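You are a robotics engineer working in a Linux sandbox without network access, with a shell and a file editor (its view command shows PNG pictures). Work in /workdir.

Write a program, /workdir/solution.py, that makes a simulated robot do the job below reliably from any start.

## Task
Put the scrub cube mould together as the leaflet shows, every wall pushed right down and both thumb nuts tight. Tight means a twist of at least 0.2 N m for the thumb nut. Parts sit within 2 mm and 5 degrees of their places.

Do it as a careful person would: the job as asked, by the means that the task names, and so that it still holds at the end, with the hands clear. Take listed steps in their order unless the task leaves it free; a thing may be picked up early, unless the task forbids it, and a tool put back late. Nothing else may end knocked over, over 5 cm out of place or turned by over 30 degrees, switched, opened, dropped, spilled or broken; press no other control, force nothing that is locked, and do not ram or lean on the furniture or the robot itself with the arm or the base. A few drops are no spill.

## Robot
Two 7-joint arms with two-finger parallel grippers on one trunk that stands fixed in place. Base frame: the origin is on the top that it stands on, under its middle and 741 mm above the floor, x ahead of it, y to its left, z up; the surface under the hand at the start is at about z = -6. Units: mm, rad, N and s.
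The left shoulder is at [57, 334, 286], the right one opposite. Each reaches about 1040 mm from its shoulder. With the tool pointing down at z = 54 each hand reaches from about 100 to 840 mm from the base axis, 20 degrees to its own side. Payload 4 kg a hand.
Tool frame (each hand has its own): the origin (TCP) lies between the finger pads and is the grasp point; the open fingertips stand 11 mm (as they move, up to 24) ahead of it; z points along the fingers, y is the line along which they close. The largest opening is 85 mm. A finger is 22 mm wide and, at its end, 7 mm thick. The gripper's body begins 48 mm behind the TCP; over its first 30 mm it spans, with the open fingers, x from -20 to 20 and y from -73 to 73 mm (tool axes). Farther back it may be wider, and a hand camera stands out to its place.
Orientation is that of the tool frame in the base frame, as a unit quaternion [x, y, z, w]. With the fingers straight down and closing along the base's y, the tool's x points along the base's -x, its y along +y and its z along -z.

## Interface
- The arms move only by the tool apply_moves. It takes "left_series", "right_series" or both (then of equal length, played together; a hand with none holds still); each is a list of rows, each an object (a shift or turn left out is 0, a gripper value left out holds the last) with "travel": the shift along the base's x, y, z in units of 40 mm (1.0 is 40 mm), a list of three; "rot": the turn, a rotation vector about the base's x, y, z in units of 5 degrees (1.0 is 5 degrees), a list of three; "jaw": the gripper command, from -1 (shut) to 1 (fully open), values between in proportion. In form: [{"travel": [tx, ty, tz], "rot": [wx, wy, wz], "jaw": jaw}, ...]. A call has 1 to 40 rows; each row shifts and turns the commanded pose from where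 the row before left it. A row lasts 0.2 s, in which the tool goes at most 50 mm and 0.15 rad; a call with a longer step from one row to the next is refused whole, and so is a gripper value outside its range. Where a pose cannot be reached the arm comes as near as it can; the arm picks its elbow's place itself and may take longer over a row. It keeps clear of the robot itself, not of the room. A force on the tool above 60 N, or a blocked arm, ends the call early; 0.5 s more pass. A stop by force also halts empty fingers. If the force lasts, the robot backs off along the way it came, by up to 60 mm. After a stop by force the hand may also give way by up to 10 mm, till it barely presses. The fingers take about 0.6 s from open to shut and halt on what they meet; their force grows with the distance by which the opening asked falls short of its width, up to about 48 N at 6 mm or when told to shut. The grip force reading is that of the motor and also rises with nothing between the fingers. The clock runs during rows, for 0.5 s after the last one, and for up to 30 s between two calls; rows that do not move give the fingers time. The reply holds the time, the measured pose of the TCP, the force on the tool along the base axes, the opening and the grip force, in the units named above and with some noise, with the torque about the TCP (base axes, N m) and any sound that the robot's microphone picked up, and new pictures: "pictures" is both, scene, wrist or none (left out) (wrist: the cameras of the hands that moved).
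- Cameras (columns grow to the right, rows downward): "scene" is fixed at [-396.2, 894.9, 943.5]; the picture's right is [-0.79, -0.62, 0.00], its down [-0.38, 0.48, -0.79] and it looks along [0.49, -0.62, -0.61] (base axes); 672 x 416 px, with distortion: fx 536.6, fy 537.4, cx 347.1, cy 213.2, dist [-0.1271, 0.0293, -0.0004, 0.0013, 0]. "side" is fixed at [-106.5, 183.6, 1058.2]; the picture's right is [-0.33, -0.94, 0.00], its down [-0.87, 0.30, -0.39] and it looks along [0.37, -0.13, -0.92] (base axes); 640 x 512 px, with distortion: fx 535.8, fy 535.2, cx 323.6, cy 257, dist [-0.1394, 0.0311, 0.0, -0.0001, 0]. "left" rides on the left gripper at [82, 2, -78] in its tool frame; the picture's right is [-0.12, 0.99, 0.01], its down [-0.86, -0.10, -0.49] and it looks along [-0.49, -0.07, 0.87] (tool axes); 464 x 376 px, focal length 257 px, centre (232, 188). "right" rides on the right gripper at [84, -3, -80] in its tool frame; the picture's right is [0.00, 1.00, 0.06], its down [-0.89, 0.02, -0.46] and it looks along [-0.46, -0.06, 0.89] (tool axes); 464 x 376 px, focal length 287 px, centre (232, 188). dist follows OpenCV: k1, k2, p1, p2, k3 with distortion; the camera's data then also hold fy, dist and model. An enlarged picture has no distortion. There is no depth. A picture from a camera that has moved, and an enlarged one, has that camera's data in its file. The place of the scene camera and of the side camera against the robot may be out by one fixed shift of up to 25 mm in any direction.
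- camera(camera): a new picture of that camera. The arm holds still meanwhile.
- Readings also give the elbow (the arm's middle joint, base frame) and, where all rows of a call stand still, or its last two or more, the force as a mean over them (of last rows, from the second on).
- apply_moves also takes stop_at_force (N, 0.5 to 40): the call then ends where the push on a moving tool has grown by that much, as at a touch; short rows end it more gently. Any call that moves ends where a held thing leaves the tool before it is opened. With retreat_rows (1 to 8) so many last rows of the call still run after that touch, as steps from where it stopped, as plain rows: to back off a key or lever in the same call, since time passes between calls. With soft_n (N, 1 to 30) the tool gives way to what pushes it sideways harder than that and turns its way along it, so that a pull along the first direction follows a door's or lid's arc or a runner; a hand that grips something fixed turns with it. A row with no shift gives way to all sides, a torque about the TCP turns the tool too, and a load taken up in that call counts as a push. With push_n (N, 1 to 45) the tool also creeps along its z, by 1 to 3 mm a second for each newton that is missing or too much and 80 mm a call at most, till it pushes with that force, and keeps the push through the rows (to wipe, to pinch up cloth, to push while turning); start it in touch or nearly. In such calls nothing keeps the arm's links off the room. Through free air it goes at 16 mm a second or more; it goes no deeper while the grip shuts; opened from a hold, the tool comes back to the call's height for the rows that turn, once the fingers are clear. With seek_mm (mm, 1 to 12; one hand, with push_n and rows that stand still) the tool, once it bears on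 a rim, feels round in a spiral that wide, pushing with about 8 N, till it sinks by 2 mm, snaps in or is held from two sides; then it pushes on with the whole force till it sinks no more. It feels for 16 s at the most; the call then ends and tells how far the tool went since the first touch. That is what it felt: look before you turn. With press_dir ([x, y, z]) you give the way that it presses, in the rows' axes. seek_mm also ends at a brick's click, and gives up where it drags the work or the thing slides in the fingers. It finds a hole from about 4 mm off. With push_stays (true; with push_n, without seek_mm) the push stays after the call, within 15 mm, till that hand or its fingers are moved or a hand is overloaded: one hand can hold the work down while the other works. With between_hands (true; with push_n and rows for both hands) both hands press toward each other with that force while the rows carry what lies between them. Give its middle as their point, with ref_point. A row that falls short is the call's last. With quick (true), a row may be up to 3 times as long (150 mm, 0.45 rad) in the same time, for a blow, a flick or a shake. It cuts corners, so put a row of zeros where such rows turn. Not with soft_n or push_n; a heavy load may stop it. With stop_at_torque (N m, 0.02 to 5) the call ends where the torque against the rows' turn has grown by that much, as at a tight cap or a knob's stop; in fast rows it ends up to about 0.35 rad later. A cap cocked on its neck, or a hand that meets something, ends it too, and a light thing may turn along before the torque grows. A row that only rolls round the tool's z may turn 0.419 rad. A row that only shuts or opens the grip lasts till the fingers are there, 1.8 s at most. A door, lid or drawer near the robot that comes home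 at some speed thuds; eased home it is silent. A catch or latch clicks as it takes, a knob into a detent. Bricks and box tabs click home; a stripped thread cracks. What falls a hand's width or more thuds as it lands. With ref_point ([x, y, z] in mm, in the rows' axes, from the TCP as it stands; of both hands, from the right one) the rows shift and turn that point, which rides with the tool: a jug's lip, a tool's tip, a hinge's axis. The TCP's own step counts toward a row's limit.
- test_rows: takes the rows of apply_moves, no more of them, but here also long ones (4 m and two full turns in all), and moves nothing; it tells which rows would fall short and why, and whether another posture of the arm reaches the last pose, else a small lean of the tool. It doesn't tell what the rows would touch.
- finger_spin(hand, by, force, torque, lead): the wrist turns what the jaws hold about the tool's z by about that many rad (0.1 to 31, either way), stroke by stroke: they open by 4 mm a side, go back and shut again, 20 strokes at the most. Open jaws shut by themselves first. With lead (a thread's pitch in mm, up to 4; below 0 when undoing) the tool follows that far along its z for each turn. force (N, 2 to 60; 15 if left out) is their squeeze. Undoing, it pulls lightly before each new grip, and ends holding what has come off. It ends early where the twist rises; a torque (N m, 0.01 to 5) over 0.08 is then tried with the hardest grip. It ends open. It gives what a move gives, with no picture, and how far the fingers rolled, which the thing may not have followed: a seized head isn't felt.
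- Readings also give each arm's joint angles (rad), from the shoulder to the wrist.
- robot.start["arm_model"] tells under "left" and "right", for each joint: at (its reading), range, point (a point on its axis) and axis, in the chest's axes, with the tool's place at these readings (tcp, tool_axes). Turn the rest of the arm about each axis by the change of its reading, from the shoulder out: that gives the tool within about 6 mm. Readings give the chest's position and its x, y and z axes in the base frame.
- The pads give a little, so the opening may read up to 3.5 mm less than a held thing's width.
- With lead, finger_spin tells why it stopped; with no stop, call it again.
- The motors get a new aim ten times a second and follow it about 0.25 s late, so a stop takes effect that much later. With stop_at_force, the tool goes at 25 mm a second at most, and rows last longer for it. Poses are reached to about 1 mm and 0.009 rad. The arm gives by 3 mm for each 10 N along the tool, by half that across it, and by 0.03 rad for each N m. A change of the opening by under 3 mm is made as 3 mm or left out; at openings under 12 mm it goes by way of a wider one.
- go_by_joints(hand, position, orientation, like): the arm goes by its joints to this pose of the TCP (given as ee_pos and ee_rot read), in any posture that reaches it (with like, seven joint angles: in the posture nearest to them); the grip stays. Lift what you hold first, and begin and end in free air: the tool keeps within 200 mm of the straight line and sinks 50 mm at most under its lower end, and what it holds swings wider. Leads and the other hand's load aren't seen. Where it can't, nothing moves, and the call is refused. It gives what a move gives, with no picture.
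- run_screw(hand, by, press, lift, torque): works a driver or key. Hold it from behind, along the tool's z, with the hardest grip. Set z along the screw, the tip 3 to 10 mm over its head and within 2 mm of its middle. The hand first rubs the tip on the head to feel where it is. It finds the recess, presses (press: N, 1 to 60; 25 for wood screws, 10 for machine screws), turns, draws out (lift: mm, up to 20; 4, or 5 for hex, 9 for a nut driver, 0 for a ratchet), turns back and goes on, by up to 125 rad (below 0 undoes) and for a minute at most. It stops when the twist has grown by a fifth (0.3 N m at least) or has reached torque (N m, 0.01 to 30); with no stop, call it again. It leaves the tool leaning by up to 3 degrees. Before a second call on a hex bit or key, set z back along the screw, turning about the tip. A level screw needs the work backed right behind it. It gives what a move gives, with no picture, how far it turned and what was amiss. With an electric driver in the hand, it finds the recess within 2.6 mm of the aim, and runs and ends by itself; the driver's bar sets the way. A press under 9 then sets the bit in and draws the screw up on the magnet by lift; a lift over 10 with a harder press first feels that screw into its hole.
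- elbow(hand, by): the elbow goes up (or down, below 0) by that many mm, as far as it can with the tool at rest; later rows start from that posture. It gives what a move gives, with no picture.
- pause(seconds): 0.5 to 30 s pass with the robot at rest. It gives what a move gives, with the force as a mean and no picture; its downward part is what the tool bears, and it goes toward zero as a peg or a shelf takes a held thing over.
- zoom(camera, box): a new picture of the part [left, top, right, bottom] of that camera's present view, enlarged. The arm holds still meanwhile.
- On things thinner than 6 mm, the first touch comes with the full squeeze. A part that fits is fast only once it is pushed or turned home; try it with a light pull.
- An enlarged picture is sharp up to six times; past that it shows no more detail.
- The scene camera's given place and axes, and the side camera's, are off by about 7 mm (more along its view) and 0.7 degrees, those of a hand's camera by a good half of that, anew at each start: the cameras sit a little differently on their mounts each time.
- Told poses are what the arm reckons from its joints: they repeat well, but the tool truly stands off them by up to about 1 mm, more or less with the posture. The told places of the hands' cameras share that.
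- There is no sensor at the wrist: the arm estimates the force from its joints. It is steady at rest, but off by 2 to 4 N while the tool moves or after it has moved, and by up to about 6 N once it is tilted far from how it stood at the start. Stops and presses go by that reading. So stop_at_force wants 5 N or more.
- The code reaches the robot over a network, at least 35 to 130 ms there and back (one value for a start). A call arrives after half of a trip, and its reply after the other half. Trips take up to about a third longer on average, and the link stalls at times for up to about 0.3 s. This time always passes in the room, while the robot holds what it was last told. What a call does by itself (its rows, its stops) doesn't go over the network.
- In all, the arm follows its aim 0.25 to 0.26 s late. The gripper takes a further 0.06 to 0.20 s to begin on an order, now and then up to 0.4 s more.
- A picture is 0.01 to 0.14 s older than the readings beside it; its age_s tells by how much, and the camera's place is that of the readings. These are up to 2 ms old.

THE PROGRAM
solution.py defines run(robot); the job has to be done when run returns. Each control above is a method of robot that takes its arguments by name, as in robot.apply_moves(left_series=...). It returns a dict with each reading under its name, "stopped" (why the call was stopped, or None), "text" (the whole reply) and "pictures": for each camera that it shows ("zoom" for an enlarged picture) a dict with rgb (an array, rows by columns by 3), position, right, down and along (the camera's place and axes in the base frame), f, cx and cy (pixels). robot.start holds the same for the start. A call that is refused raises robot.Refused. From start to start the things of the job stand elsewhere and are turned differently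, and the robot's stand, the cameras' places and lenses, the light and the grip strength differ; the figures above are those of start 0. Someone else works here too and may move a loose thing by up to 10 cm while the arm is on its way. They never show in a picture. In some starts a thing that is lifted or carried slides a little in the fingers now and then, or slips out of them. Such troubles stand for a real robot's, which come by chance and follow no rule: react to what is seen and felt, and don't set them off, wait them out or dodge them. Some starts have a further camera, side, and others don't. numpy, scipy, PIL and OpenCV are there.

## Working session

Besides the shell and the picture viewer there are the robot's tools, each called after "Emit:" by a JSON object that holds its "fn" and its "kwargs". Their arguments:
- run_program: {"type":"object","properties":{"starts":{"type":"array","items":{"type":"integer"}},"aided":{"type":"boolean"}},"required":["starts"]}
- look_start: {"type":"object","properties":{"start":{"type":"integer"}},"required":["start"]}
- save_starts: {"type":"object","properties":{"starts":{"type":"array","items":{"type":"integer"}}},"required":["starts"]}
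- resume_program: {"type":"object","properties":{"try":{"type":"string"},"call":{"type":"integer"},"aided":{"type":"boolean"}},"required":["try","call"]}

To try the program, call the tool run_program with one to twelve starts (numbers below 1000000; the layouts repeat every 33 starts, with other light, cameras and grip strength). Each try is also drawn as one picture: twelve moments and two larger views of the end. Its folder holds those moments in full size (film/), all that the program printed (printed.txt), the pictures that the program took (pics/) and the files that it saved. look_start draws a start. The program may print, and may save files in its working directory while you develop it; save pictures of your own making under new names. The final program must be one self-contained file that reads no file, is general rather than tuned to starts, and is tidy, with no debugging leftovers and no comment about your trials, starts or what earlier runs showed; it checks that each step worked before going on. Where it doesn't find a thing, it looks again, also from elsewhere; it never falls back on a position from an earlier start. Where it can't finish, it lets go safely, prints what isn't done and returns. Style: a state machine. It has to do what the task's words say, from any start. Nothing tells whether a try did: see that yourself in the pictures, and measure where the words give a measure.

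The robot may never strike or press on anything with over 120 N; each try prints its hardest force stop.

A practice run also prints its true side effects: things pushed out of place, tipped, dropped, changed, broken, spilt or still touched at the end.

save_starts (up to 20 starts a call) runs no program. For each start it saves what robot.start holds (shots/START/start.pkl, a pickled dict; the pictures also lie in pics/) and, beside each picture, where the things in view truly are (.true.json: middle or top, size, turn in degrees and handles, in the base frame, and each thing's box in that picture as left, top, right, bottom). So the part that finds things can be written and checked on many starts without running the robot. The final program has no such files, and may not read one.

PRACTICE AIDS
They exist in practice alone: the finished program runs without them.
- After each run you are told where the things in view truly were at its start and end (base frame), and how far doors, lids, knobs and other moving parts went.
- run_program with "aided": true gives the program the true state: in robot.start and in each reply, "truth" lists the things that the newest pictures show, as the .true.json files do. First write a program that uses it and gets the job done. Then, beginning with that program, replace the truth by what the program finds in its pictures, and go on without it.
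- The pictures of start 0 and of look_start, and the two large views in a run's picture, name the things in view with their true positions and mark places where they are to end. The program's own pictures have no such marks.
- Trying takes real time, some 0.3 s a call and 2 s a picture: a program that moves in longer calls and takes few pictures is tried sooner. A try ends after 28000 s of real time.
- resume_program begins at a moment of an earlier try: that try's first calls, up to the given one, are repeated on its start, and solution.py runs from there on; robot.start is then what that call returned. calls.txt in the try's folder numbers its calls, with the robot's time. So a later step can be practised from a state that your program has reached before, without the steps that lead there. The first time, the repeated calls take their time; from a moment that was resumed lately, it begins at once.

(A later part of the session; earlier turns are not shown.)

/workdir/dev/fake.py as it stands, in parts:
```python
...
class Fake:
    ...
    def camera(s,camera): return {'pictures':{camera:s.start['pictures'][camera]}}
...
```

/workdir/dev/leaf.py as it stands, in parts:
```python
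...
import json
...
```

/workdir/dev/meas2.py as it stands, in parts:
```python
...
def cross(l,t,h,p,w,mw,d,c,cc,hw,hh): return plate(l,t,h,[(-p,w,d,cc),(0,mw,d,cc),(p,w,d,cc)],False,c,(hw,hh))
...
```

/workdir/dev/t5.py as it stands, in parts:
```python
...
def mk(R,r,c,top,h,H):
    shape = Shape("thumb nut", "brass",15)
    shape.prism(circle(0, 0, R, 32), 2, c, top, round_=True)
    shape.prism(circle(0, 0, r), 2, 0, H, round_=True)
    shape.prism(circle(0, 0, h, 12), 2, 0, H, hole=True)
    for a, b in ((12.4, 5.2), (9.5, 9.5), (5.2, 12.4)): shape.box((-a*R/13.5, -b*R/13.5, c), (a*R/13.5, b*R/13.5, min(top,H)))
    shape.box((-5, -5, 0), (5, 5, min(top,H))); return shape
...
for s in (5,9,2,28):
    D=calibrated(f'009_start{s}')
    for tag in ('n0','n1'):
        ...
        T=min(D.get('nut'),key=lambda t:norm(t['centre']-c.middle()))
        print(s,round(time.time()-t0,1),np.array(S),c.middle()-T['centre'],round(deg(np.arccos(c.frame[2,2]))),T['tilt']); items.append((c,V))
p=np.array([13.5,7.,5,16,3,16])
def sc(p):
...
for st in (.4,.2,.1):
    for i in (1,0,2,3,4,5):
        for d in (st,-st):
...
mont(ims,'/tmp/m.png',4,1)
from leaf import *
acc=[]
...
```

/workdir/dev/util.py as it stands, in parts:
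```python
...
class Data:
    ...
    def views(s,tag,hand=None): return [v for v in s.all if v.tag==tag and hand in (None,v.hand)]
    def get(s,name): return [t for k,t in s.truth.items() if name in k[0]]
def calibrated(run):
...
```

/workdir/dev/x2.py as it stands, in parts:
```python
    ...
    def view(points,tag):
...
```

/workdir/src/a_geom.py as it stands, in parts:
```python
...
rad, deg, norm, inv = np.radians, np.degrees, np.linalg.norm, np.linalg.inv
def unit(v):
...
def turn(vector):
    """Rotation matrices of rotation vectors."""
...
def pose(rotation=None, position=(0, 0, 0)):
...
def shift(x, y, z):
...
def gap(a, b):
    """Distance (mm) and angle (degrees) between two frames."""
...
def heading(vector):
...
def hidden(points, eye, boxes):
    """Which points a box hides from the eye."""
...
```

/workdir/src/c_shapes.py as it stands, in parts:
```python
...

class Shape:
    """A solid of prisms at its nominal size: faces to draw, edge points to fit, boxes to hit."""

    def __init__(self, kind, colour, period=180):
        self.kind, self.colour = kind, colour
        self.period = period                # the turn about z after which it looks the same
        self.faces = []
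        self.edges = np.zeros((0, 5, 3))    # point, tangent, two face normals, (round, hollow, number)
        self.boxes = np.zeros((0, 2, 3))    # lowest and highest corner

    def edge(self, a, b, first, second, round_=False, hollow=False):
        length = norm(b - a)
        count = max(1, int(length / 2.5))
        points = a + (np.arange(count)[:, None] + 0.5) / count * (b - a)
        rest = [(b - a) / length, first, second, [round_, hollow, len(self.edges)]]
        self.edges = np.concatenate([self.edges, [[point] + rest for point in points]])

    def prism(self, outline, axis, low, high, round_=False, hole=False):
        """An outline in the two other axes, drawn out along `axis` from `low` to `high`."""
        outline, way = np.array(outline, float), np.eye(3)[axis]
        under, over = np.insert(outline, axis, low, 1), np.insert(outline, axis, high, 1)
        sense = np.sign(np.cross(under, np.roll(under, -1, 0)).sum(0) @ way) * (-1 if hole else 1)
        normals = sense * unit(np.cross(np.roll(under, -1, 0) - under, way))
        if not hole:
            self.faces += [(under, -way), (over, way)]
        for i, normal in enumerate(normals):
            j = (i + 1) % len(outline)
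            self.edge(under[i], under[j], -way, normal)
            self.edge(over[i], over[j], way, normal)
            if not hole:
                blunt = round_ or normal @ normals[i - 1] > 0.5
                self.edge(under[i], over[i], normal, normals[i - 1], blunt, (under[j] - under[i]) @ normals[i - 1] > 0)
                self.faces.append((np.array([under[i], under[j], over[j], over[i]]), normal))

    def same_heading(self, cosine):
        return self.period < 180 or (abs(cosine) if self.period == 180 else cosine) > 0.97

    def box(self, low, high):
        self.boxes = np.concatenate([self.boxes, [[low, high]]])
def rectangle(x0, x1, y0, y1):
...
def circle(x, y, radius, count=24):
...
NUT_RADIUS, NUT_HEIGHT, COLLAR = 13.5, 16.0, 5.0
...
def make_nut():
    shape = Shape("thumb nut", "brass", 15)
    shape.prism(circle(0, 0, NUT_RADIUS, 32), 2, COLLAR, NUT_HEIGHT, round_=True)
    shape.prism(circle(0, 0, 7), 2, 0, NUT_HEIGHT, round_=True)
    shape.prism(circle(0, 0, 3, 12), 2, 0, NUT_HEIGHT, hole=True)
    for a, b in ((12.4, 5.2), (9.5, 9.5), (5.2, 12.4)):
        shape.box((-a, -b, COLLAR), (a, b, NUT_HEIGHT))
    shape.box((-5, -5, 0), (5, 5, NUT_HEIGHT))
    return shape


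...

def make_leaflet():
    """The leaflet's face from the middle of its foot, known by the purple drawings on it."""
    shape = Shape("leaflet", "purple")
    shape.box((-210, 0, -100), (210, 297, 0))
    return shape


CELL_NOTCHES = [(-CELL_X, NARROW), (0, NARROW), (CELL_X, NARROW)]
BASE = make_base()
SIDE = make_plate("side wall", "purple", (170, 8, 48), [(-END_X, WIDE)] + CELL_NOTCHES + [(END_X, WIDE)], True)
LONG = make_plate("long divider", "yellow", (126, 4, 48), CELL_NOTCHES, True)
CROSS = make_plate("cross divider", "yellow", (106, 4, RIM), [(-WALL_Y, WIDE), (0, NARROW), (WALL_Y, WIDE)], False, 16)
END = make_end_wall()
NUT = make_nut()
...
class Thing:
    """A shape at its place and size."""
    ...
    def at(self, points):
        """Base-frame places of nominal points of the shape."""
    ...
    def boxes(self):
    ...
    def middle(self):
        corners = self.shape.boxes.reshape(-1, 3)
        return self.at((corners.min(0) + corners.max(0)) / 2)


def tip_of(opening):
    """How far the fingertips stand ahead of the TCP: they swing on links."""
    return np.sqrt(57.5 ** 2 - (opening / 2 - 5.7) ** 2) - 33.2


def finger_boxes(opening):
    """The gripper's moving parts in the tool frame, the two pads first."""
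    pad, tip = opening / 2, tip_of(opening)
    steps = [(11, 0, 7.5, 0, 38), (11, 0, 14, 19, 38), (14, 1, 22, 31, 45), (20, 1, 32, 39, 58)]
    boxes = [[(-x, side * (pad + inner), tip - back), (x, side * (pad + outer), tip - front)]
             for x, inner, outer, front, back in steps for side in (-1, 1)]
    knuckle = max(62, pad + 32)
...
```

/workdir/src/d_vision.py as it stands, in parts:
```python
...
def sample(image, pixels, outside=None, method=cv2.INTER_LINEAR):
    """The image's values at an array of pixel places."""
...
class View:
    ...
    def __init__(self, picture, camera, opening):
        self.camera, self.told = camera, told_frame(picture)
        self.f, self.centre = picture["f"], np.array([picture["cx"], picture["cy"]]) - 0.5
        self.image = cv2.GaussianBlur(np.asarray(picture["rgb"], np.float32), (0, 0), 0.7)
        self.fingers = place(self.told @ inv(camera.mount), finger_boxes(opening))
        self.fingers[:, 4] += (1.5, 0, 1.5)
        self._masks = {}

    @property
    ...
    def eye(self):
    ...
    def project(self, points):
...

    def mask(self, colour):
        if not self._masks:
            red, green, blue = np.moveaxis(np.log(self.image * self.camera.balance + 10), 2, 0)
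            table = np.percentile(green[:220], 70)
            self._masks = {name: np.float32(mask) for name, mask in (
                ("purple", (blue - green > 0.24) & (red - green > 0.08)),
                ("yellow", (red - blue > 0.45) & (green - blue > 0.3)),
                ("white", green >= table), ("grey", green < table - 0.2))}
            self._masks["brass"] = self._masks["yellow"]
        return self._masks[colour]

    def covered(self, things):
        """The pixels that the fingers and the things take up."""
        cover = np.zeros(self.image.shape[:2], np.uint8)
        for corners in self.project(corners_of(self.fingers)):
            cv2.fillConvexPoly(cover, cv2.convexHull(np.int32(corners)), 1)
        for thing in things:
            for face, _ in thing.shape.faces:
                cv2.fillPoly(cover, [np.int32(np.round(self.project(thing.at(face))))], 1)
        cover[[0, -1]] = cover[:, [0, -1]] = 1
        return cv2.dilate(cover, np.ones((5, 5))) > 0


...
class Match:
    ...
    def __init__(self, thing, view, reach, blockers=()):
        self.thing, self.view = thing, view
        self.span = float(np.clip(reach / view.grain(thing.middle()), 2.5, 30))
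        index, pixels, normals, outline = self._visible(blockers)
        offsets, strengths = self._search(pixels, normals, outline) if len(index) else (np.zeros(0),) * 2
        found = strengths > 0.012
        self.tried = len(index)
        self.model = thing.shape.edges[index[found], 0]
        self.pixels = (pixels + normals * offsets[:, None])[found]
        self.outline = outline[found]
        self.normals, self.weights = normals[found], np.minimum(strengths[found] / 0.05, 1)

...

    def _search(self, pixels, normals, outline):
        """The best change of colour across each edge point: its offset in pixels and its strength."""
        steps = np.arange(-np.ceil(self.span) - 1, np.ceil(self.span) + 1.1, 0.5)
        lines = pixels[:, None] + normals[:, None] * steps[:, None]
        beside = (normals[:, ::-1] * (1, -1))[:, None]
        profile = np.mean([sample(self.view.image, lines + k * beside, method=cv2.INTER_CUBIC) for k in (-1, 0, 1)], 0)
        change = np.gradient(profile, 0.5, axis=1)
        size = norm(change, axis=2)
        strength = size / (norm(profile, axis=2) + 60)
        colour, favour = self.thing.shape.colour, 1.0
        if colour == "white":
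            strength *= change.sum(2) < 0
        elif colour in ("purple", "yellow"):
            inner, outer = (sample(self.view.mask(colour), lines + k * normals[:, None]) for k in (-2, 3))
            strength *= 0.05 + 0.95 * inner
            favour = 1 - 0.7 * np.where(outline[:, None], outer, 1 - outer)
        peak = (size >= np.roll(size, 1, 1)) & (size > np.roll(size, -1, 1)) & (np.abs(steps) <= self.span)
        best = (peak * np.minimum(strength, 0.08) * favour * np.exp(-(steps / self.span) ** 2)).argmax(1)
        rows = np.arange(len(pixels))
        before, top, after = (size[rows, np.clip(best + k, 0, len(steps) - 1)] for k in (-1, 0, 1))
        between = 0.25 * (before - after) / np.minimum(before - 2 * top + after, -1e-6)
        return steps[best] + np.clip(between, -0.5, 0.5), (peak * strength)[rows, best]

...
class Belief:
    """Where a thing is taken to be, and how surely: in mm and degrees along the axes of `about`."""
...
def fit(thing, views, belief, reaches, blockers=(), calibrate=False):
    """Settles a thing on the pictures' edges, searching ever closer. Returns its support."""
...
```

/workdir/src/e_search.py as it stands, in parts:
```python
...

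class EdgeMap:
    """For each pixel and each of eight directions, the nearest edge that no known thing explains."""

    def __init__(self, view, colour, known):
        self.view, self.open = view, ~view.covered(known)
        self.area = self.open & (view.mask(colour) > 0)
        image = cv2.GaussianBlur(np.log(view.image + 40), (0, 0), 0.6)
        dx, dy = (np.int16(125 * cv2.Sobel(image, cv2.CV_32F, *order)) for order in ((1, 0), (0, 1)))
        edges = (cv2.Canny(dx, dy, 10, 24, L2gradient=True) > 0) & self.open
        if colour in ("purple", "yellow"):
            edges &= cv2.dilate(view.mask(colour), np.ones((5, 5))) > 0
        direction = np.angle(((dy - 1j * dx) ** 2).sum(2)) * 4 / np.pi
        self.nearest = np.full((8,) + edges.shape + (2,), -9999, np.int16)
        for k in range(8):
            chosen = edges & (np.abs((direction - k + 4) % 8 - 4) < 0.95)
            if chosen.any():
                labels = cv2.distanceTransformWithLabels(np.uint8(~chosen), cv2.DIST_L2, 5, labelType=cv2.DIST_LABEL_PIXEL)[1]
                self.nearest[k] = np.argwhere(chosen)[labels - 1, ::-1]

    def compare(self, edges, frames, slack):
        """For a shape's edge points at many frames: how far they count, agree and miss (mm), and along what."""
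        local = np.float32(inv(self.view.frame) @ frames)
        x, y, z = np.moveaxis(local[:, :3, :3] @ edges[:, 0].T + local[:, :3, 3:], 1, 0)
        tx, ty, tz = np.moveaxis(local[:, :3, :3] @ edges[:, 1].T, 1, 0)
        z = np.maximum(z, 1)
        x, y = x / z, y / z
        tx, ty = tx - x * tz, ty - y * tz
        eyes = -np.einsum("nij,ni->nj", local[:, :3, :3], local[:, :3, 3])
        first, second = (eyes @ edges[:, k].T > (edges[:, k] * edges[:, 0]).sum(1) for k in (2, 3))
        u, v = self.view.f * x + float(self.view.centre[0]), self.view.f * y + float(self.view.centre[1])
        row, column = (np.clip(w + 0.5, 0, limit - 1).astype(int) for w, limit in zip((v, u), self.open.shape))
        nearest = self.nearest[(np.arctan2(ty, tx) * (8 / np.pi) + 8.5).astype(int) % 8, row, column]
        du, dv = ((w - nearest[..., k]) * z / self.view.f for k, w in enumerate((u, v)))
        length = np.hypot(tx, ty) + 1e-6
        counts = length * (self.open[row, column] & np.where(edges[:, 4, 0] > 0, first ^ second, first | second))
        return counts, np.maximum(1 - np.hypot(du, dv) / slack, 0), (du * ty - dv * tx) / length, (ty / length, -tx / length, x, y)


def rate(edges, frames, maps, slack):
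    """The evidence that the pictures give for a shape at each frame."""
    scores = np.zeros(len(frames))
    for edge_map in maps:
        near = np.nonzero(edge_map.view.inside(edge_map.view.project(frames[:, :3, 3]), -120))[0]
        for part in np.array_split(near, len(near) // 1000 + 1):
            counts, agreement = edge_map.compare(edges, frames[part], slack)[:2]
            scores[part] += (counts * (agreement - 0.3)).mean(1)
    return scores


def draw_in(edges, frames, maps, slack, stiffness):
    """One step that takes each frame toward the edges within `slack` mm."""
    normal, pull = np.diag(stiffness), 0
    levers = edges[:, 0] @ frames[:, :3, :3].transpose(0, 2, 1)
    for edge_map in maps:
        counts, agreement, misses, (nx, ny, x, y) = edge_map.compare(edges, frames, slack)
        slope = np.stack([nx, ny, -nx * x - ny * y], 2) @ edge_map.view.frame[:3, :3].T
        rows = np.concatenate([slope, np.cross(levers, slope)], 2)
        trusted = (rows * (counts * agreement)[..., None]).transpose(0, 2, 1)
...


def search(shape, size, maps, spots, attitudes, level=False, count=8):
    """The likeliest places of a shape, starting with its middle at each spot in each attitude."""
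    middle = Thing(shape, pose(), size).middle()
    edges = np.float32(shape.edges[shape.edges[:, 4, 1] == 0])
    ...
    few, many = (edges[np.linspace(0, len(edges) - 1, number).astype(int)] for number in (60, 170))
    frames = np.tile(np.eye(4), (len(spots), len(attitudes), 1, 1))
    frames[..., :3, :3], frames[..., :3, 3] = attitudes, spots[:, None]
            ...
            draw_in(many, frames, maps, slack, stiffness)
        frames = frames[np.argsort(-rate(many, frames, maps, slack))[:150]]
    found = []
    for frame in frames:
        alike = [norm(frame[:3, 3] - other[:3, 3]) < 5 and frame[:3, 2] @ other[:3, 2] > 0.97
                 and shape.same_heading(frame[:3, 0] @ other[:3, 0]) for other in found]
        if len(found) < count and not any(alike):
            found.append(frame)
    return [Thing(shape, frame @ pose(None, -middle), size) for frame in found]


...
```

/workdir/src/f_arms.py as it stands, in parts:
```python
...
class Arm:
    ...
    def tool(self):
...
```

View /tmp/m.png

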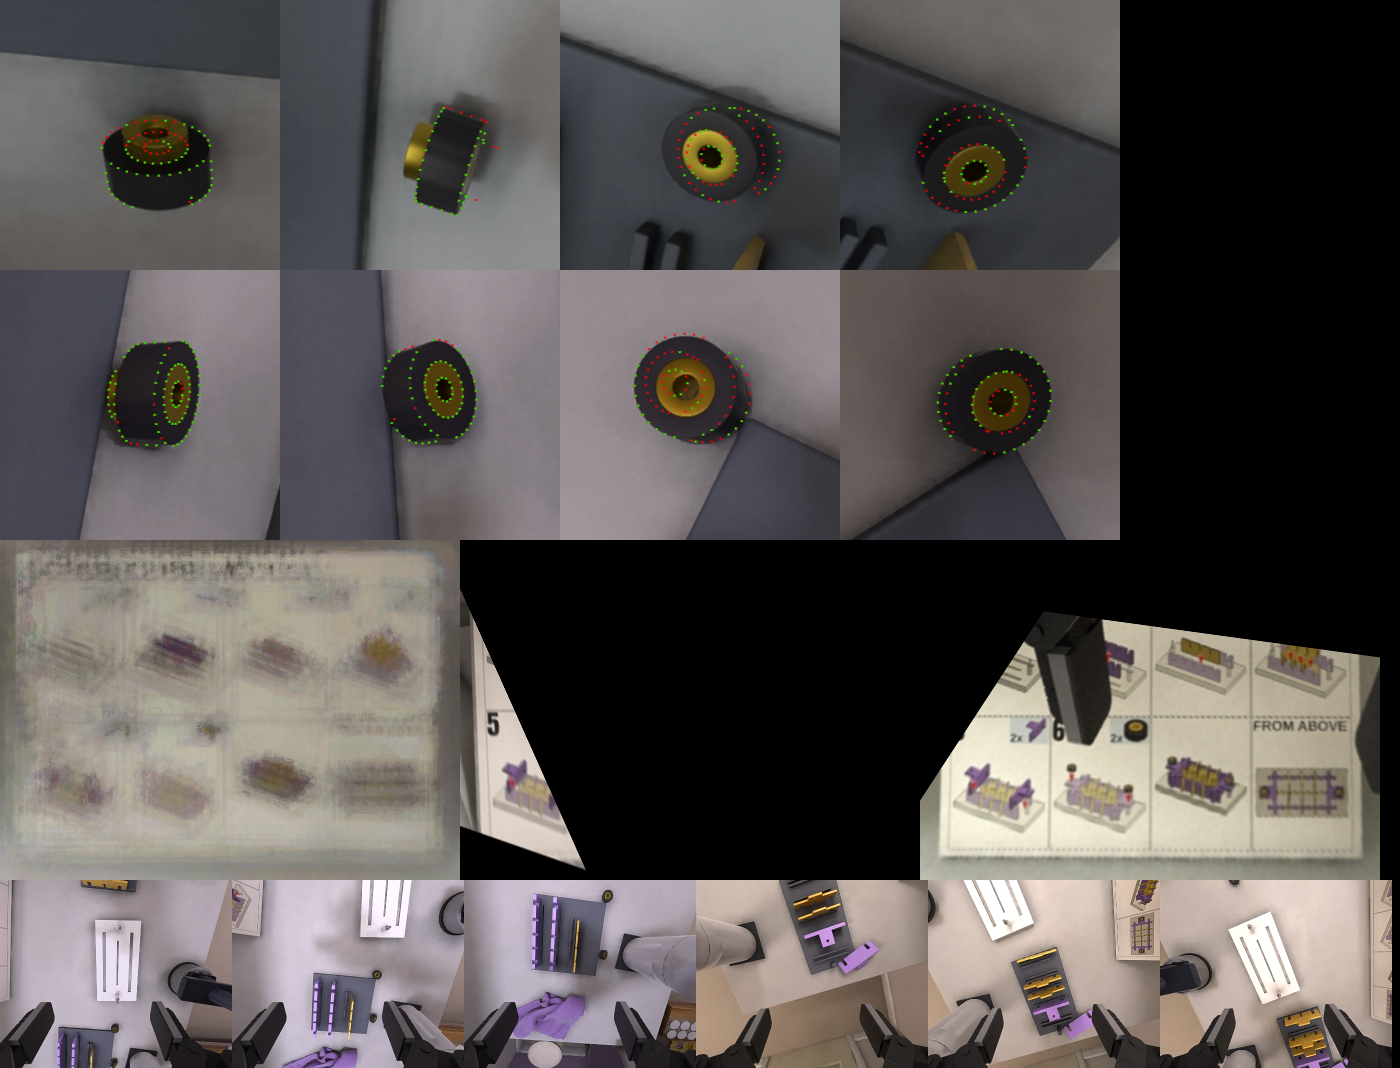

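```bash
cd /workdir && python - <<'E'
p='src/c_shapes.py'; t=open(p).read()
t=t.replace('''class Shape:
    """A solid of prisms''','''WHITE, GREY, BLACK, PURPLE, YELLOW = range(5)


class Shape:
    """A solid of prisms''')
t=t.replace("(round, hollow, number)","(round, hollow, colour)")
t=t.replace("def edge(self, a, b, first, second, round_=False, hollow=False):","def edge(self, a, b, first, second, colour, round_=False, hollow=False):").replace("[round_, hollow, len(self.edges)]","[round_, hollow, colour]")
t=t.replace("round_=False, hole=False):","round_=False, hole=False, colour=None):")
t=t.replace("        outline, way = np.array(outline, float), np.eye(3)[axis]\n","        outline, way = np.array(outline, float), np.eye(3)[axis]\n        colour = self.colour if colour is None else colour\n")
t=t.replace("-way, normal)","-way, normal, colour)").replace("over[j], way, normal)","over[j], way, normal, colour)")
t=t.replace('''                self.edge(under[i], over[i], normal, normals[i - 1], blunt, (under[j] - under[i]) @ normals[i - 1] > 0)
''','''                hollow = (under[j] - under[i]) @ normals[i - 1] > 0
                self.edge(under[i], over[i], normal, normals[i - 1], colour, blunt, hollow)
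''')
for c in ('white','grey','purple','yellow'): t=t.replace(f'"{c}"',c.upper())
t=t.replace('"brass"','YELLOW')
a=t.index('    shape.prism(circle(0, 0, NUT_RADIUS'); b=t.index('    for a, b in ((12.4')
t=t[:a]+'''    shape.prism(circle(0, 0, NUT_RADIUS, 32), 2, COLLAR, NUT_HEIGHT, round_=True, colour=BLACK)
    shape.prism(circle(0, 0, 7.5), 2, 0, COLLAR, round_=True)
    shape.prism(circle(0, 0, 7.5), 2, 10, NUT_HEIGHT, round_=True)
    shape.prism(circle(0, 0, 3.2, 12), 2, 0, NUT_HEIGHT, hole=True)
    x, y, z = shape.edges[:, 0].T
    shape.edges = shape.edges[(np.hypot(x, y) > 10) | (z <= COLLAR) | (z == NUT_HEIGHT)]
'''+t[b:]
a=t.index('def make_leaflet'); b=t.index('CELL_NOTCHES =')
t=t[:a]+'''def make_leaflet():
    """The leaflet's face from the middle of its foot: its rim, its grid and its purple drawings."""
    shape = Shape("leaflet", GREY, 360)
    for half_width, low, high in ((210, 0, 297), (200, 10, 143), (100, 10, 275)):
        shape.prism(rectangle(-half_width, half_width, low, high), 2, -1, 0)
    for x, y in ((-152, 68), (-52, 66), (50, 85), (151, 68), (-52, 207), (48, 205), (148, 200)):
        shape.prism(circle(x, y, 20), 2, -1, 0, colour=PURPLE)
    shape.box((-210, 0, -100), (210, 297, 0))
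    shape.edges = shape.edges[shape.edges[:, 2, 2] > 0.5]
    return shape


'''+t[b:]
open(p,'w').write(t)

p='src/d_vision.py'; t=open(p).read()
a=t.index('    def mask(self, colour):'); b=t.index('    def covered(')
t=t[:a]+'''    @cached_property
    def masks(self):
        """For each pixel, which of the five colours it may be."""
        red, green, blue = np.moveaxis(np.log(self.image * self.camera.balance + 10), 2, 0)
        purple = (blue - green > 0.24) & (red - green > 0.08)
        yellow = (red - blue > 0.45) & (green - blue > 0.3)
        level = green - np.percentile(green[:220], 70)
        return np.uint8(np.dstack([level >= 0, level < -0.2, (green < np.log(110)) & ~yellow, purple, yellow]))

'''+t[b:]
t=t.replace("        self._masks = {}\n","")
t=t.replace("offsets, strengths = self._search(pixels, normals, outline) if len(index) else (np.zeros(0),) * 2","colours = thing.shape.edges[index, 4, 2].astype(int)\n        offsets, strengths = self._search(pixels, normals, outline, colours) if len(index) else np.zeros((2, 0))")
t=t.replace("def _search(self, pixels, normals, outline):","def _search(self, pixels, normals, outline, colours):")
a=t.index('        colour, favour = self.thing'); b=t.index('        peak = (size')
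t=t[:a]+'''        rows, colour, rim = np.arange(len(pixels)), colours[:, None], outline[:, None]
        inner, outer = (sample(self.view.masks, lines + k * normals[:, None], method=cv2.INTER_NEAREST)[rows, :, colours]
                        for k in (-2, 3))
        darkens = change.sum(2) < 0
        strength *= np.select([colour == WHITE, colour == GREY, colour == BLACK],
                              [darkens, 1, inner * (1 - 0.7 * (darkens & rim))], 0.05 + 0.95 * inner)
        favour = 1 - 0.7 * ((colour >= PURPLE) & (outer == rim))
'''+t[b:]
t=t.replace("        rows = np.arange(len(pixels))\n","")
open(p,'w').write(t)

p='src/e_search.py'; t=open(p).read()
a=t.index('class EdgeMap'); b=t.index('    def compare(')
t=t[:a]+'''class EdgeMap:
    """For each pixel, colour and one of eight directions, the nearest edge that no known thing explains."""

    def __init__(self, view, shape, known):
        self.view, self.open = view, ~view.covered(known)
        self.area = self.open & (view.masks[..., shape.colour] > 0)
        self.colours = np.unique(shape.edges[:, 4, 2]).astype(int)
        image = cv2.GaussianBlur(np.log(view.image + 40), (0, 0), 0.6)
        dx, dy = (np.int16(125 * cv2.Sobel(image, cv2.CV_32F, *order)) for order in ((1, 0), (0, 1)))
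        edges = (cv2.Canny(dx, dy, 10, 24, L2gradient=True) > 0) & self.open
        direction = np.angle(((dy - 1j * dx) ** 2).sum(2)) * 4 / np.pi
        self.nearest = np.full((len(self.colours), 8) + edges.shape + (2,), -9999, np.int16)
        for table, colour in zip(self.nearest, self.colours):
            beside = (cv2.dilate(view.masks[..., colour], np.ones((5, 5))) > 0) | (colour == GREY)
            for k in range(8):
                chosen = edges & beside & (np.abs((direction - k + 4) % 8 - 4) < 0.95)
                if chosen.any():
                    _, labels = cv2.distanceTransformWithLabels(np.uint8(~chosen), cv2.DIST_L2, 5,
                                                                labelType=cv2.DIST_LABEL_PIXEL)
                    table[k] = np.argwhere(chosen)[labels - 1, ::-1]

'''+t[b:]
t=t.replace('''        nearest = self.nearest[(np.arctan2(ty, tx) * (8 / np.pi) + 8.5).astype(int) % 8, row, column]
''','''        direction = (np.arctan2(ty, tx) * (8 / np.pi) + 8.5).astype(int) % 8
        nearest = self.nearest[np.searchsorted(self.colours, edges[:, 4, 2]), direction, row, column]
''')
t=t.replace('''        frames = frames[np.argsort(-rate(many, frames, maps, slack))[:150]]
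    found = []
    for frame in frames:
        alike = [norm(frame[:3, 3] - other[:3, 3]) < 5 and frame[:3, 2] @ other[:3, 2] > 0.97
                 and shape.same_heading(frame[:3, 0] @ other[:3, 0]) for other in found]
        if len(found) < count and not any(alike):
            found.append(frame)
    return [Thing(shape, frame @ pose(None, -middle), size) for frame in found]
''','''        scores = rate(many, frames, maps, slack)
        order = np.argsort(-scores)[:150]
        frames, scores = frames[order], scores[order]
    found = {}
    for frame, score in zip(frames, scores):
        thing = Thing(shape, frame @ pose(None, -middle), size)
        if len(found) < count and not any(thing.lies_like(other) for other in found):
            found[thing] = score
    return found
''').replace("The likeliest places of a shape, starting","The likeliest places of a shape and their scores, starting")
open(p,'w').write(t)
p='src/c_shapes.py'; t=open(p).read()
t=t.replace('''    def same_heading(self, cosine):
        return self.period < 180 or (abs(cosine) if self.period == 180 else cosine) > 0.97

''','').replace('''def tip_of(''','''def tip_of(''').replace('''        return self.at((corners.min(0) + corners.max(0)) / 2)
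''','''        return self.at((corners.min(0) + corners.max(0)) / 2)

    def offset_from(self, frame):
        """How far it is from lying at the frame (mm and degrees), whichever way round it looks the same."""
        local = inv(frame) @ self.frame
        period = self.shape.period
        twist = abs((heading(local[:3, 0]) + period / 2) % period - period / 2) if period >= 180 else 0
        distance = norm(self.middle() - Thing(self.shape, frame, self.size).middle())
        return distance, max(twist, deg(np.arccos(np.clip(local[2, 2], -1, 1))))

    def lies_like(self, other):
        distance, angle = self.offset_from(other.frame)
        return distance < 5 and angle < 14
''')
open(p,'w').write(t)
p='src/a_geom.py'; t=open(p).read()
t="from functools import cached_property\n\n"+t
open(p,'w').write(t)
p='dev/t5.py'; t=open(p).read()
t=t[:t.index('from leaf import')]
t=t.replace('"brass"','YELLOW').replace("'brass'","NUT").replace("c, top, round_=True)","c, top, round_=True,colour=BLACK)").replace("    shape.prism(circle(0, 0, r), 2, 0, H, round_=True)","    shape.prism(circle(0, 0, r2), 2, 0, c, round_=True); shape.prism(circle(0, 0, r), 2, 10, H, round_=True)").replace("h,H):","h,H,r2):").replace("[13.5,7.,5,16,3,16]","[13.5,7.5,5,16,3.2,16,7.5]").replace("(1,0,2,3,4,5)","(1,0,2,3,4,5,6)")
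open(p,'w').write(t)
E
sed -i "s/'white'/BASE/g" dev/t3.py; python dev/t5.py
```

```text
Traceback (most recent call last):
  File "/workdir/dev/t5.py", line 17, in <module>
    S=[fit(c,V,Belief(c,3,10),(2,1,1)) for c in C]; c=C[np.argmax(S)]
                                                      ~^^^^^^^^^^^^^^
KeyError: np.int64(0)
```

View /tmp/m.png

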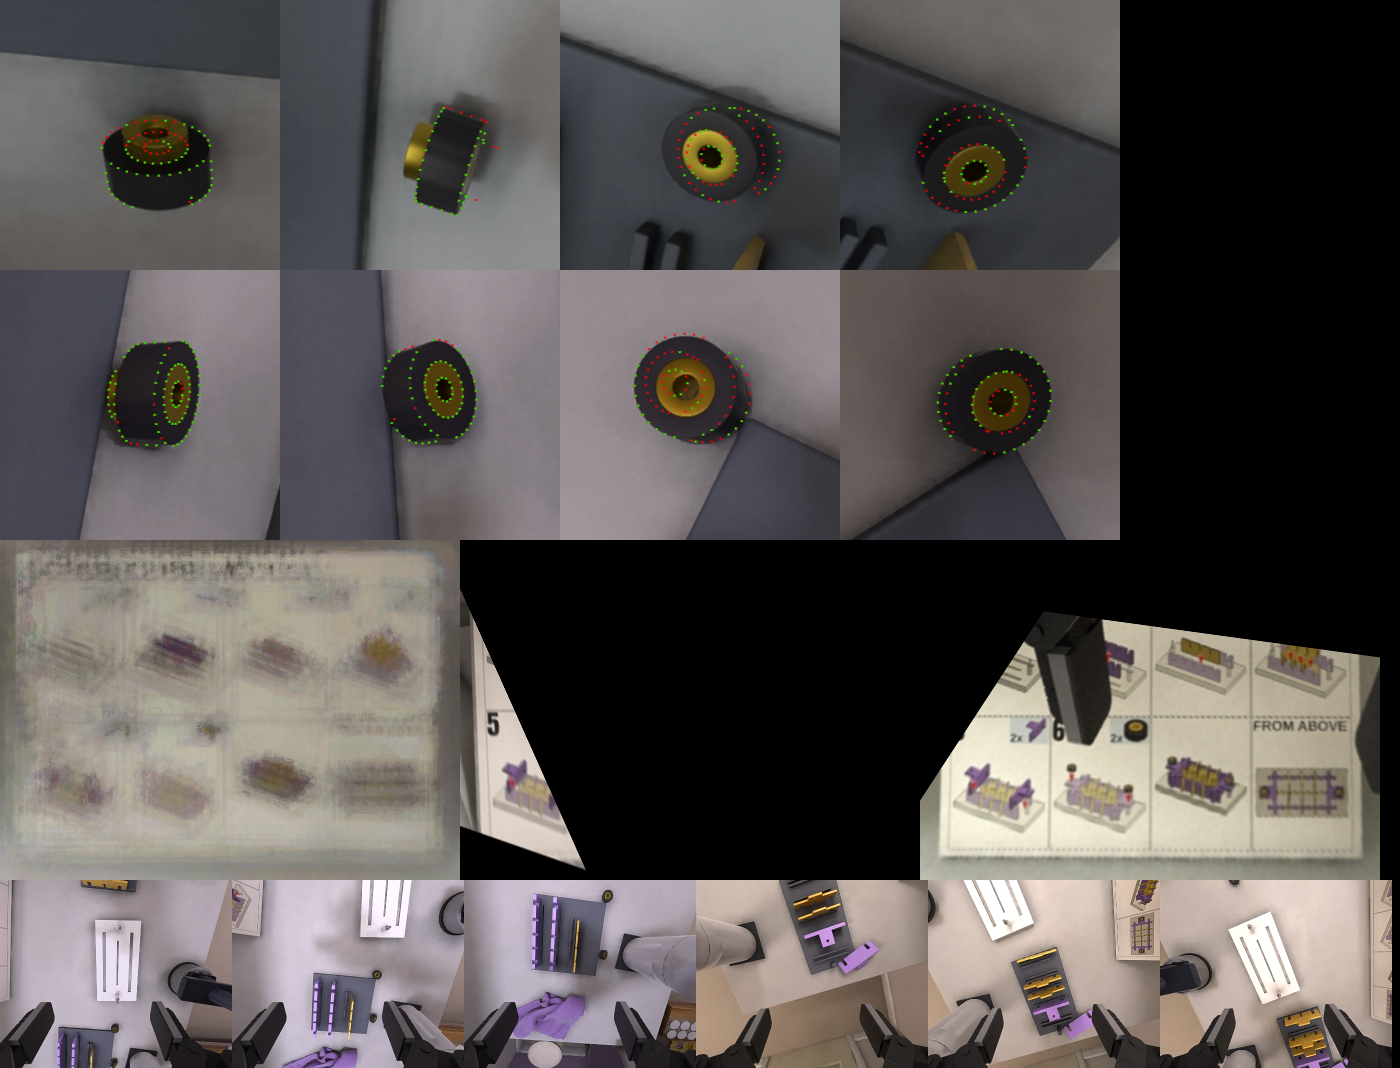

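```bash
cd /workdir && sed -i 's/c=C\[np.argmax(S)\]/c=list(C)[np.argmax(S)]/; s/np.array(S),c.middle/np.array(S),np.array(list(C.values())),[round(deg(np.arccos(c.frame[2,2]))) for c in C],c.middle/' dev/t5.py && python dev/t5.py
```

```text
5 0.1 [0.7  0.25 0.24 0.28 0.18 0.22 0.29 0.14] [0.23 0.15 0.14 0.14 0.13 0.13 0.12 0.11] [90, 156, 25, 87, 48, 16, 17, 107] [-0.51  0.93  0.53] 90 90
5 0.2 [0.8  0.38 0.38 0.78 0.39 0.27 0.3  0.31] [0.34 0.31 0.3  0.28 0.27 0.24 0.23 0.17] [0, 25, 39, 1, 7, 36, 48, 28] [-0.89  0.05  0.65] 0 0
9 0.1 [0.83 0.75 0.27 0.28 0.25 0.23 0.23 0.24] [0.25 0.22 0.22 0.18 0.18 0.17 0.16 0.14] [43, 43, 148, 170, 39, 99, 32, 17] [-0.38  0.1   0.86] 43 43
9 0.2 [0.51 0.47 0.49 0.51 0.37 0.48 0.37 0.5 ] [0.38 0.36 0.34 0.31 0.3  0.29 0.29 0.28] [1, 1, 1, 18, 174, 11, 5, 1] [-3.12  1.    0.49] 18 0
2 0.2 [0.52 0.71 0.88 0.89 0.42 0.81 0.82 0.47] [0.5  0.48 0.47 0.4  0.39 0.35 0.34 0.34] [2, 4, 1, 2, 18, 169, 168, 18] [-0.19  0.25  0.28] 2 0
2 0.1 [0.14 0.5  0.12 0.51 0.44 0.41 0.53 0.51] [0.48 0.48 0.44 0.39 0.38 0.37 0.37 0.36] [2, 1, 1, 9, 28, 16, 174, 44] [-0.39  0.41  3.62] 174 0
28 0.2 [0.54 0.32 0.34 0.39 0.36 0.28 0.34 0.28] [0.31 0.3  0.27 0.25 0.25 0.24 0.23 0.22] [0, 37, 45, 15, 41, 9, 38, 20] [-0.53 -0.26  0.15] 0 0
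28 0.2 [0.3  0.3  0.41 0.82 0.32 0.26 0.36 0.46] [0.3  0.28 0.28 0.27 0.26 0.26 0.26 0.26] [34, 41, 41, 0, 45, 44, 44, 43] [-0.23 -0.53  0.34] 0 0
[13.5  7.5  5.  16.   3.2 16.   7.9] 0.5919747412571138
[13.5  7.7  5.2 15.8  3.4 16.   7.9] 0.640276944017156
[13.5  7.6  5.1 15.8  3.4 16.   7.9] 0.6410200619772326
```

```bash
cd /workdir && python - <<'E'
p='src/e_search.py'; t=open(p).read()
t=t.replace('''class EdgeMap:''','''BEARINGS = np.array([turn(Z * 2.4 * k) @ (np.sqrt(1 - z * z), 0, z) for k, z in enumerate(np.linspace(-1, 1, 240))])


class Sketch:
    """Some of a shape's edge points, about its middle, and the bearings from which each one shows."""

    def __init__(self, shape, size, count):
        thing = Thing(shape, pose(), size)
        self.frame = thing.frame = pose(None, -thing.middle())
        edges = np.float32(shape.edges[shape.edges[:, 4, 1] == 0])
        edges[:, 0] = thing.at(edges[:, 0])
        self.edges = edges[np.random.default_rng(0).permutation(len(edges))[:count]]
        self.shows = np.array([~hidden(self.edges[:, 0], 300 * bearing, thing.boxes()) for bearing in BEARINGS])


class EdgeMap:''')
t=t.replace("def compare(self, edges,","def compare(self, sketch,").replace('''        local = np.float32(inv(self.view.frame) @ frames)
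''','''        edges, local = sketch.edges, np.float32(inv(self.view.frame) @ frames)
''').replace('''        counts = length * (self.open[row, column] & np.where(edges[:, 4, 0] > 0, first ^ second, first | second))
''','''        shows = np.where(edges[:, 4, 0] > 0, first ^ second, first | second) & sketch.shows[(eyes @ BEARINGS.T).argmax(1)]
        counts = length * (self.open[row, column] & shows)
''').replace("def rate(edges,","def rate(sketch,").replace("def draw_in(edges,","def draw_in(sketch,").replace("compare(edges,","compare(sketch,").replace("levers = edges[","levers = sketch.edges[")
a=t.index('    middle = Thing(shape, pose(), size).middle()'); b=t.index('    frames = np.tile(np.eye(4), (len(spots)')
t=t[:a]+"    few, many = Sketch(shape, size, 100), Sketch(shape, size, 260)\n"+t[b:]
t=t.replace("frame @ pose(None, -middle)","frame @ many.frame")
open(p,'w').write(t)
E
python dev/t5.py
```

```text
5 0.2 [0.64 0.6  0.37 0.32 0.27 0.26 0.23 0.21] [0.25 0.18 0.15 0.11 0.11 0.1  0.09 0.09] [90, 90, 77, 89, 134, 161, 15, 179] [-0.56  0.98  0.53] 90 90
5 0.3 [0.4  0.37 0.38 0.54 0.33 0.24 0.31 0.31] [0.29 0.29 0.25 0.17 0.14 0.13 0.11 0.09] [166, 171, 172, 6, 41, 169, 19, 94] [-2.02  0.19 -0.22] 6 0
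9 0.2 [0.86 0.27 0.76 0.22 0.76 0.35 0.27 0.22] [0.28 0.19 0.18 0.16 0.15 0.14 0.14 0.13] [44, 141, 43, 158, 43, 45, 131, 159] [-0.33  0.18  1.12] 44 43
9 0.2 [0.45 0.57 0.49 0.3  0.51 0.48 0.52 0.49] [0.32 0.29 0.24 0.23 0.23 0.23 0.22 0.22] [173, 1, 168, 174, 5, 1, 9, 1] [-0.27 -0.28  2.  ] 1 0
2 0.2 [0.67 0.66 0.43 0.87 0.5  0.43 0.37 0.7 ] [0.36 0.33 0.31 0.31 0.3  0.29 0.27 0.27] [172, 169, 162, 1, 159, 173, 166, 6] [-0.14  0.21  0.13] 1 0
2 0.2 [0.62 0.72 0.43 0.51 0.5  0.83 0.38 0.34] [0.36 0.3  0.29 0.27 0.26 0.25 0.24 0.24] [174, 1, 172, 2, 173, 1, 168, 2] [-0.55  0.32 -0.4 ] 1 0
28 0.3 [0.46 0.35 0.34 0.4  0.35 0.36 0.28 0.39] [0.28 0.2  0.2  0.19 0.18 0.18 0.18 0.17] [179, 172, 165, 19, 37, 154, 148, 39] [-0.38 -0.36  0.53] 179 0
28 0.2 [0.34 0.35 0.38 0.38 0.36 0.4  0.36 0.33] [0.28 0.23 0.22 0.21 0.21 0.2  0.2  0.18] [171, 168, 12, 164, 14, 17, 21, 20] [-0.67 -0.45  0.19] 17 0
[13.5  7.5  5.4 16.   3.2 16.4  7.9] 0.5601683318906241
[13.5  7.7  5.2 16.   3.4 16.   7.9] 0.6132876085560462
[13.6  7.7  5.1 15.9  3.4 16.   8. ] 0.6183420322327632
```

View /tmp/m.png

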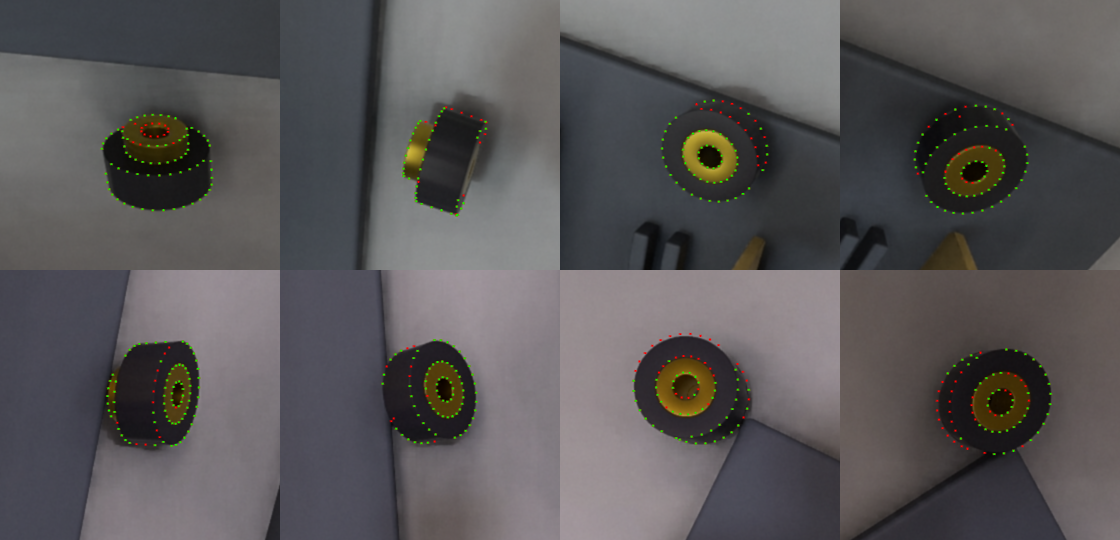

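```bash
cd /workdir && sed -i 's/circle(0, 0, 7.5)/circle(0, 0, 7.8)/; s/circle(0, 0, 3.2, 12)/circle(0, 0, 3.4, 12)/' src/c_shapes.py && cat > dev/t6.py <<'E'
import sys,time; sys.path.insert(0,'/workdir/dev')
from util import *
from e_search import *
for s in (5,9,2,28,11,13,14,15):
    D=calibrated(f'009_start{s}')
    for tag in ('n0','n1'):
        V=D.views(tag); T=min(D.get('nut'),key=lambda t:norm(V[0].project(np.array(t['centre']))-(232,188)))
        if T['tilt']: continue
        R=[];S=[]
        for v in V:
            c=Thing(NUT,shift(*T['centre'])@shift(0,0,-8*D.size),D.size)
            S.append(fit(c,[v],Belief(c,(3,3,.5),.3),(2.5,2,1,1))); R.append(c.middle())
        n=unit(np.cross(R[0]-V[0].eye,R[1]-V[1].eye))
        print(s,tag,np.array(S),R[0]-T['centre'],R[1]-T['centre'],'skew',round((R[0]-R[1])@n,2),'dq',np.subtract(*[v.d['last']['left_joint angles'] for v in V]),[gap(v.told,v.tool@v.camera.mount)[0].round(2).item() for v in V])
E
python dev/t6.py
```

```text
5 n1 [0.8 0.8] [-0.72  0.45 -0.14] [-1.29  0.11 -0.16] skew 0.23 dq [ 0.39 -0.23  0.04  0.35 -0.17 -0.37 -0.23] [0.65, 0.56]
9 n1 [0.89 0.88] [ 0.05 -0.82  0.19] [-1.23 -0.15  0.29] skew 0.86 dq [-0.92  0.29 -0.77 -0.05  0.66  0.22  0.1 ] [0.29, 0.28]
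2 n0 [0.94 0.95] [ 0.11 -0.09 -0.47] [-0.06  0.11 -0.51] skew 0.26 dq [ 0.06  0.   -0.07  0.    0.09 -0.01  0.06] [0.39, 0.12]
2 n1 [0.94 0.92] [-0.38  0.54 -0.01] [-0.44  0.25 -0.18] skew 0.07 dq [-0.16  0.03  0.03 -0.04 -0.07  0.07 -0.01] [0.51, 0.6]
28 n0 [0.84 0.85] [-1.   -0.46 -0.18] [-0.26 -0.21 -0.32] skew -0.75 dq [-0.28 -0.09 -0.    0.07 -0.06 -0.32 -1.23] [0.41, 0.26]
28 n1 [0.79 0.8 ] [-0.57 -0.83 -0.21] [-0.49 -0.19 -0.43] skew -0.01 dq [-0.47 -0.02  0.03  0.08 -0.14 -0.06 -0.17] [0.21, 0.36]
11 n0 [0.81 0.8 ] [ 0.76  0.52 -0.43] [ 0.59  0.51 -0.48] skew 0.09 dq [-0.48 -0.03  0.    0.06 -0.38 -0.03 -0.52] [0.29, 0.24]
11 n1 [0.84 0.83] [ 0.65 -0.16 -0.4 ] [ 0.71 -0.06 -0.36] skew -0.02 dq [-0.44  0.03  0.01  0.   -0.04 -0.03 -0.05] [0.16, 0.2]
13 n0 [0.84 0.82] [-0.24 -0.04 -0.35] [ 0.01  0.05 -0.19] skew -0.24 dq [-0.94 -0.15  0.   -0.01 -0.71 -0.21  1.32] [0.63, 0.16]
13 n1 [0.91 0.9 ] [-0.26  0.47 -0.33] [-0.81  0.49 -0.4 ] skew -0.37 dq [ 0.68  0.16 -0.03 -0.06  0.36  0.11  0.02] [0.06, 0.25]
14 n0 [0.73 0.86] [-0.04 -0.32  0.  ] [0.32 0.07 0.1 ] skew 0.39 dq [ 0.41  0.01  0.01 -0.02 -0.09  0.07  0.98] [0.31, 0.18]
14 n1 [0.86 0.89] [-0.11  0.04 -0.04] [ 0.01 -0.08  0.03] skew -0.05 dq [-0.79 -0.31 -0.04  0.26 -0.6  -0.35  0.75] [0.6, 0.81]
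15 n0 [0.84 0.83] [-0.27  0.8  -0.03] [-0.16  0.67 -0.18] skew -0.22 dq [-0.13  0.    0.   -0.   -0.04 -0.03 -0.1 ] [0.44, 0.3]
15 n1 [0.83 0.87] [-0.9  -0.36 -0.22] [-0.38 -0.02 -0.08] skew -0.05 dq [-0.76  0.03  0.08  0.   -0.27 -0.12 -0.53] [0.24, 0.06]
```

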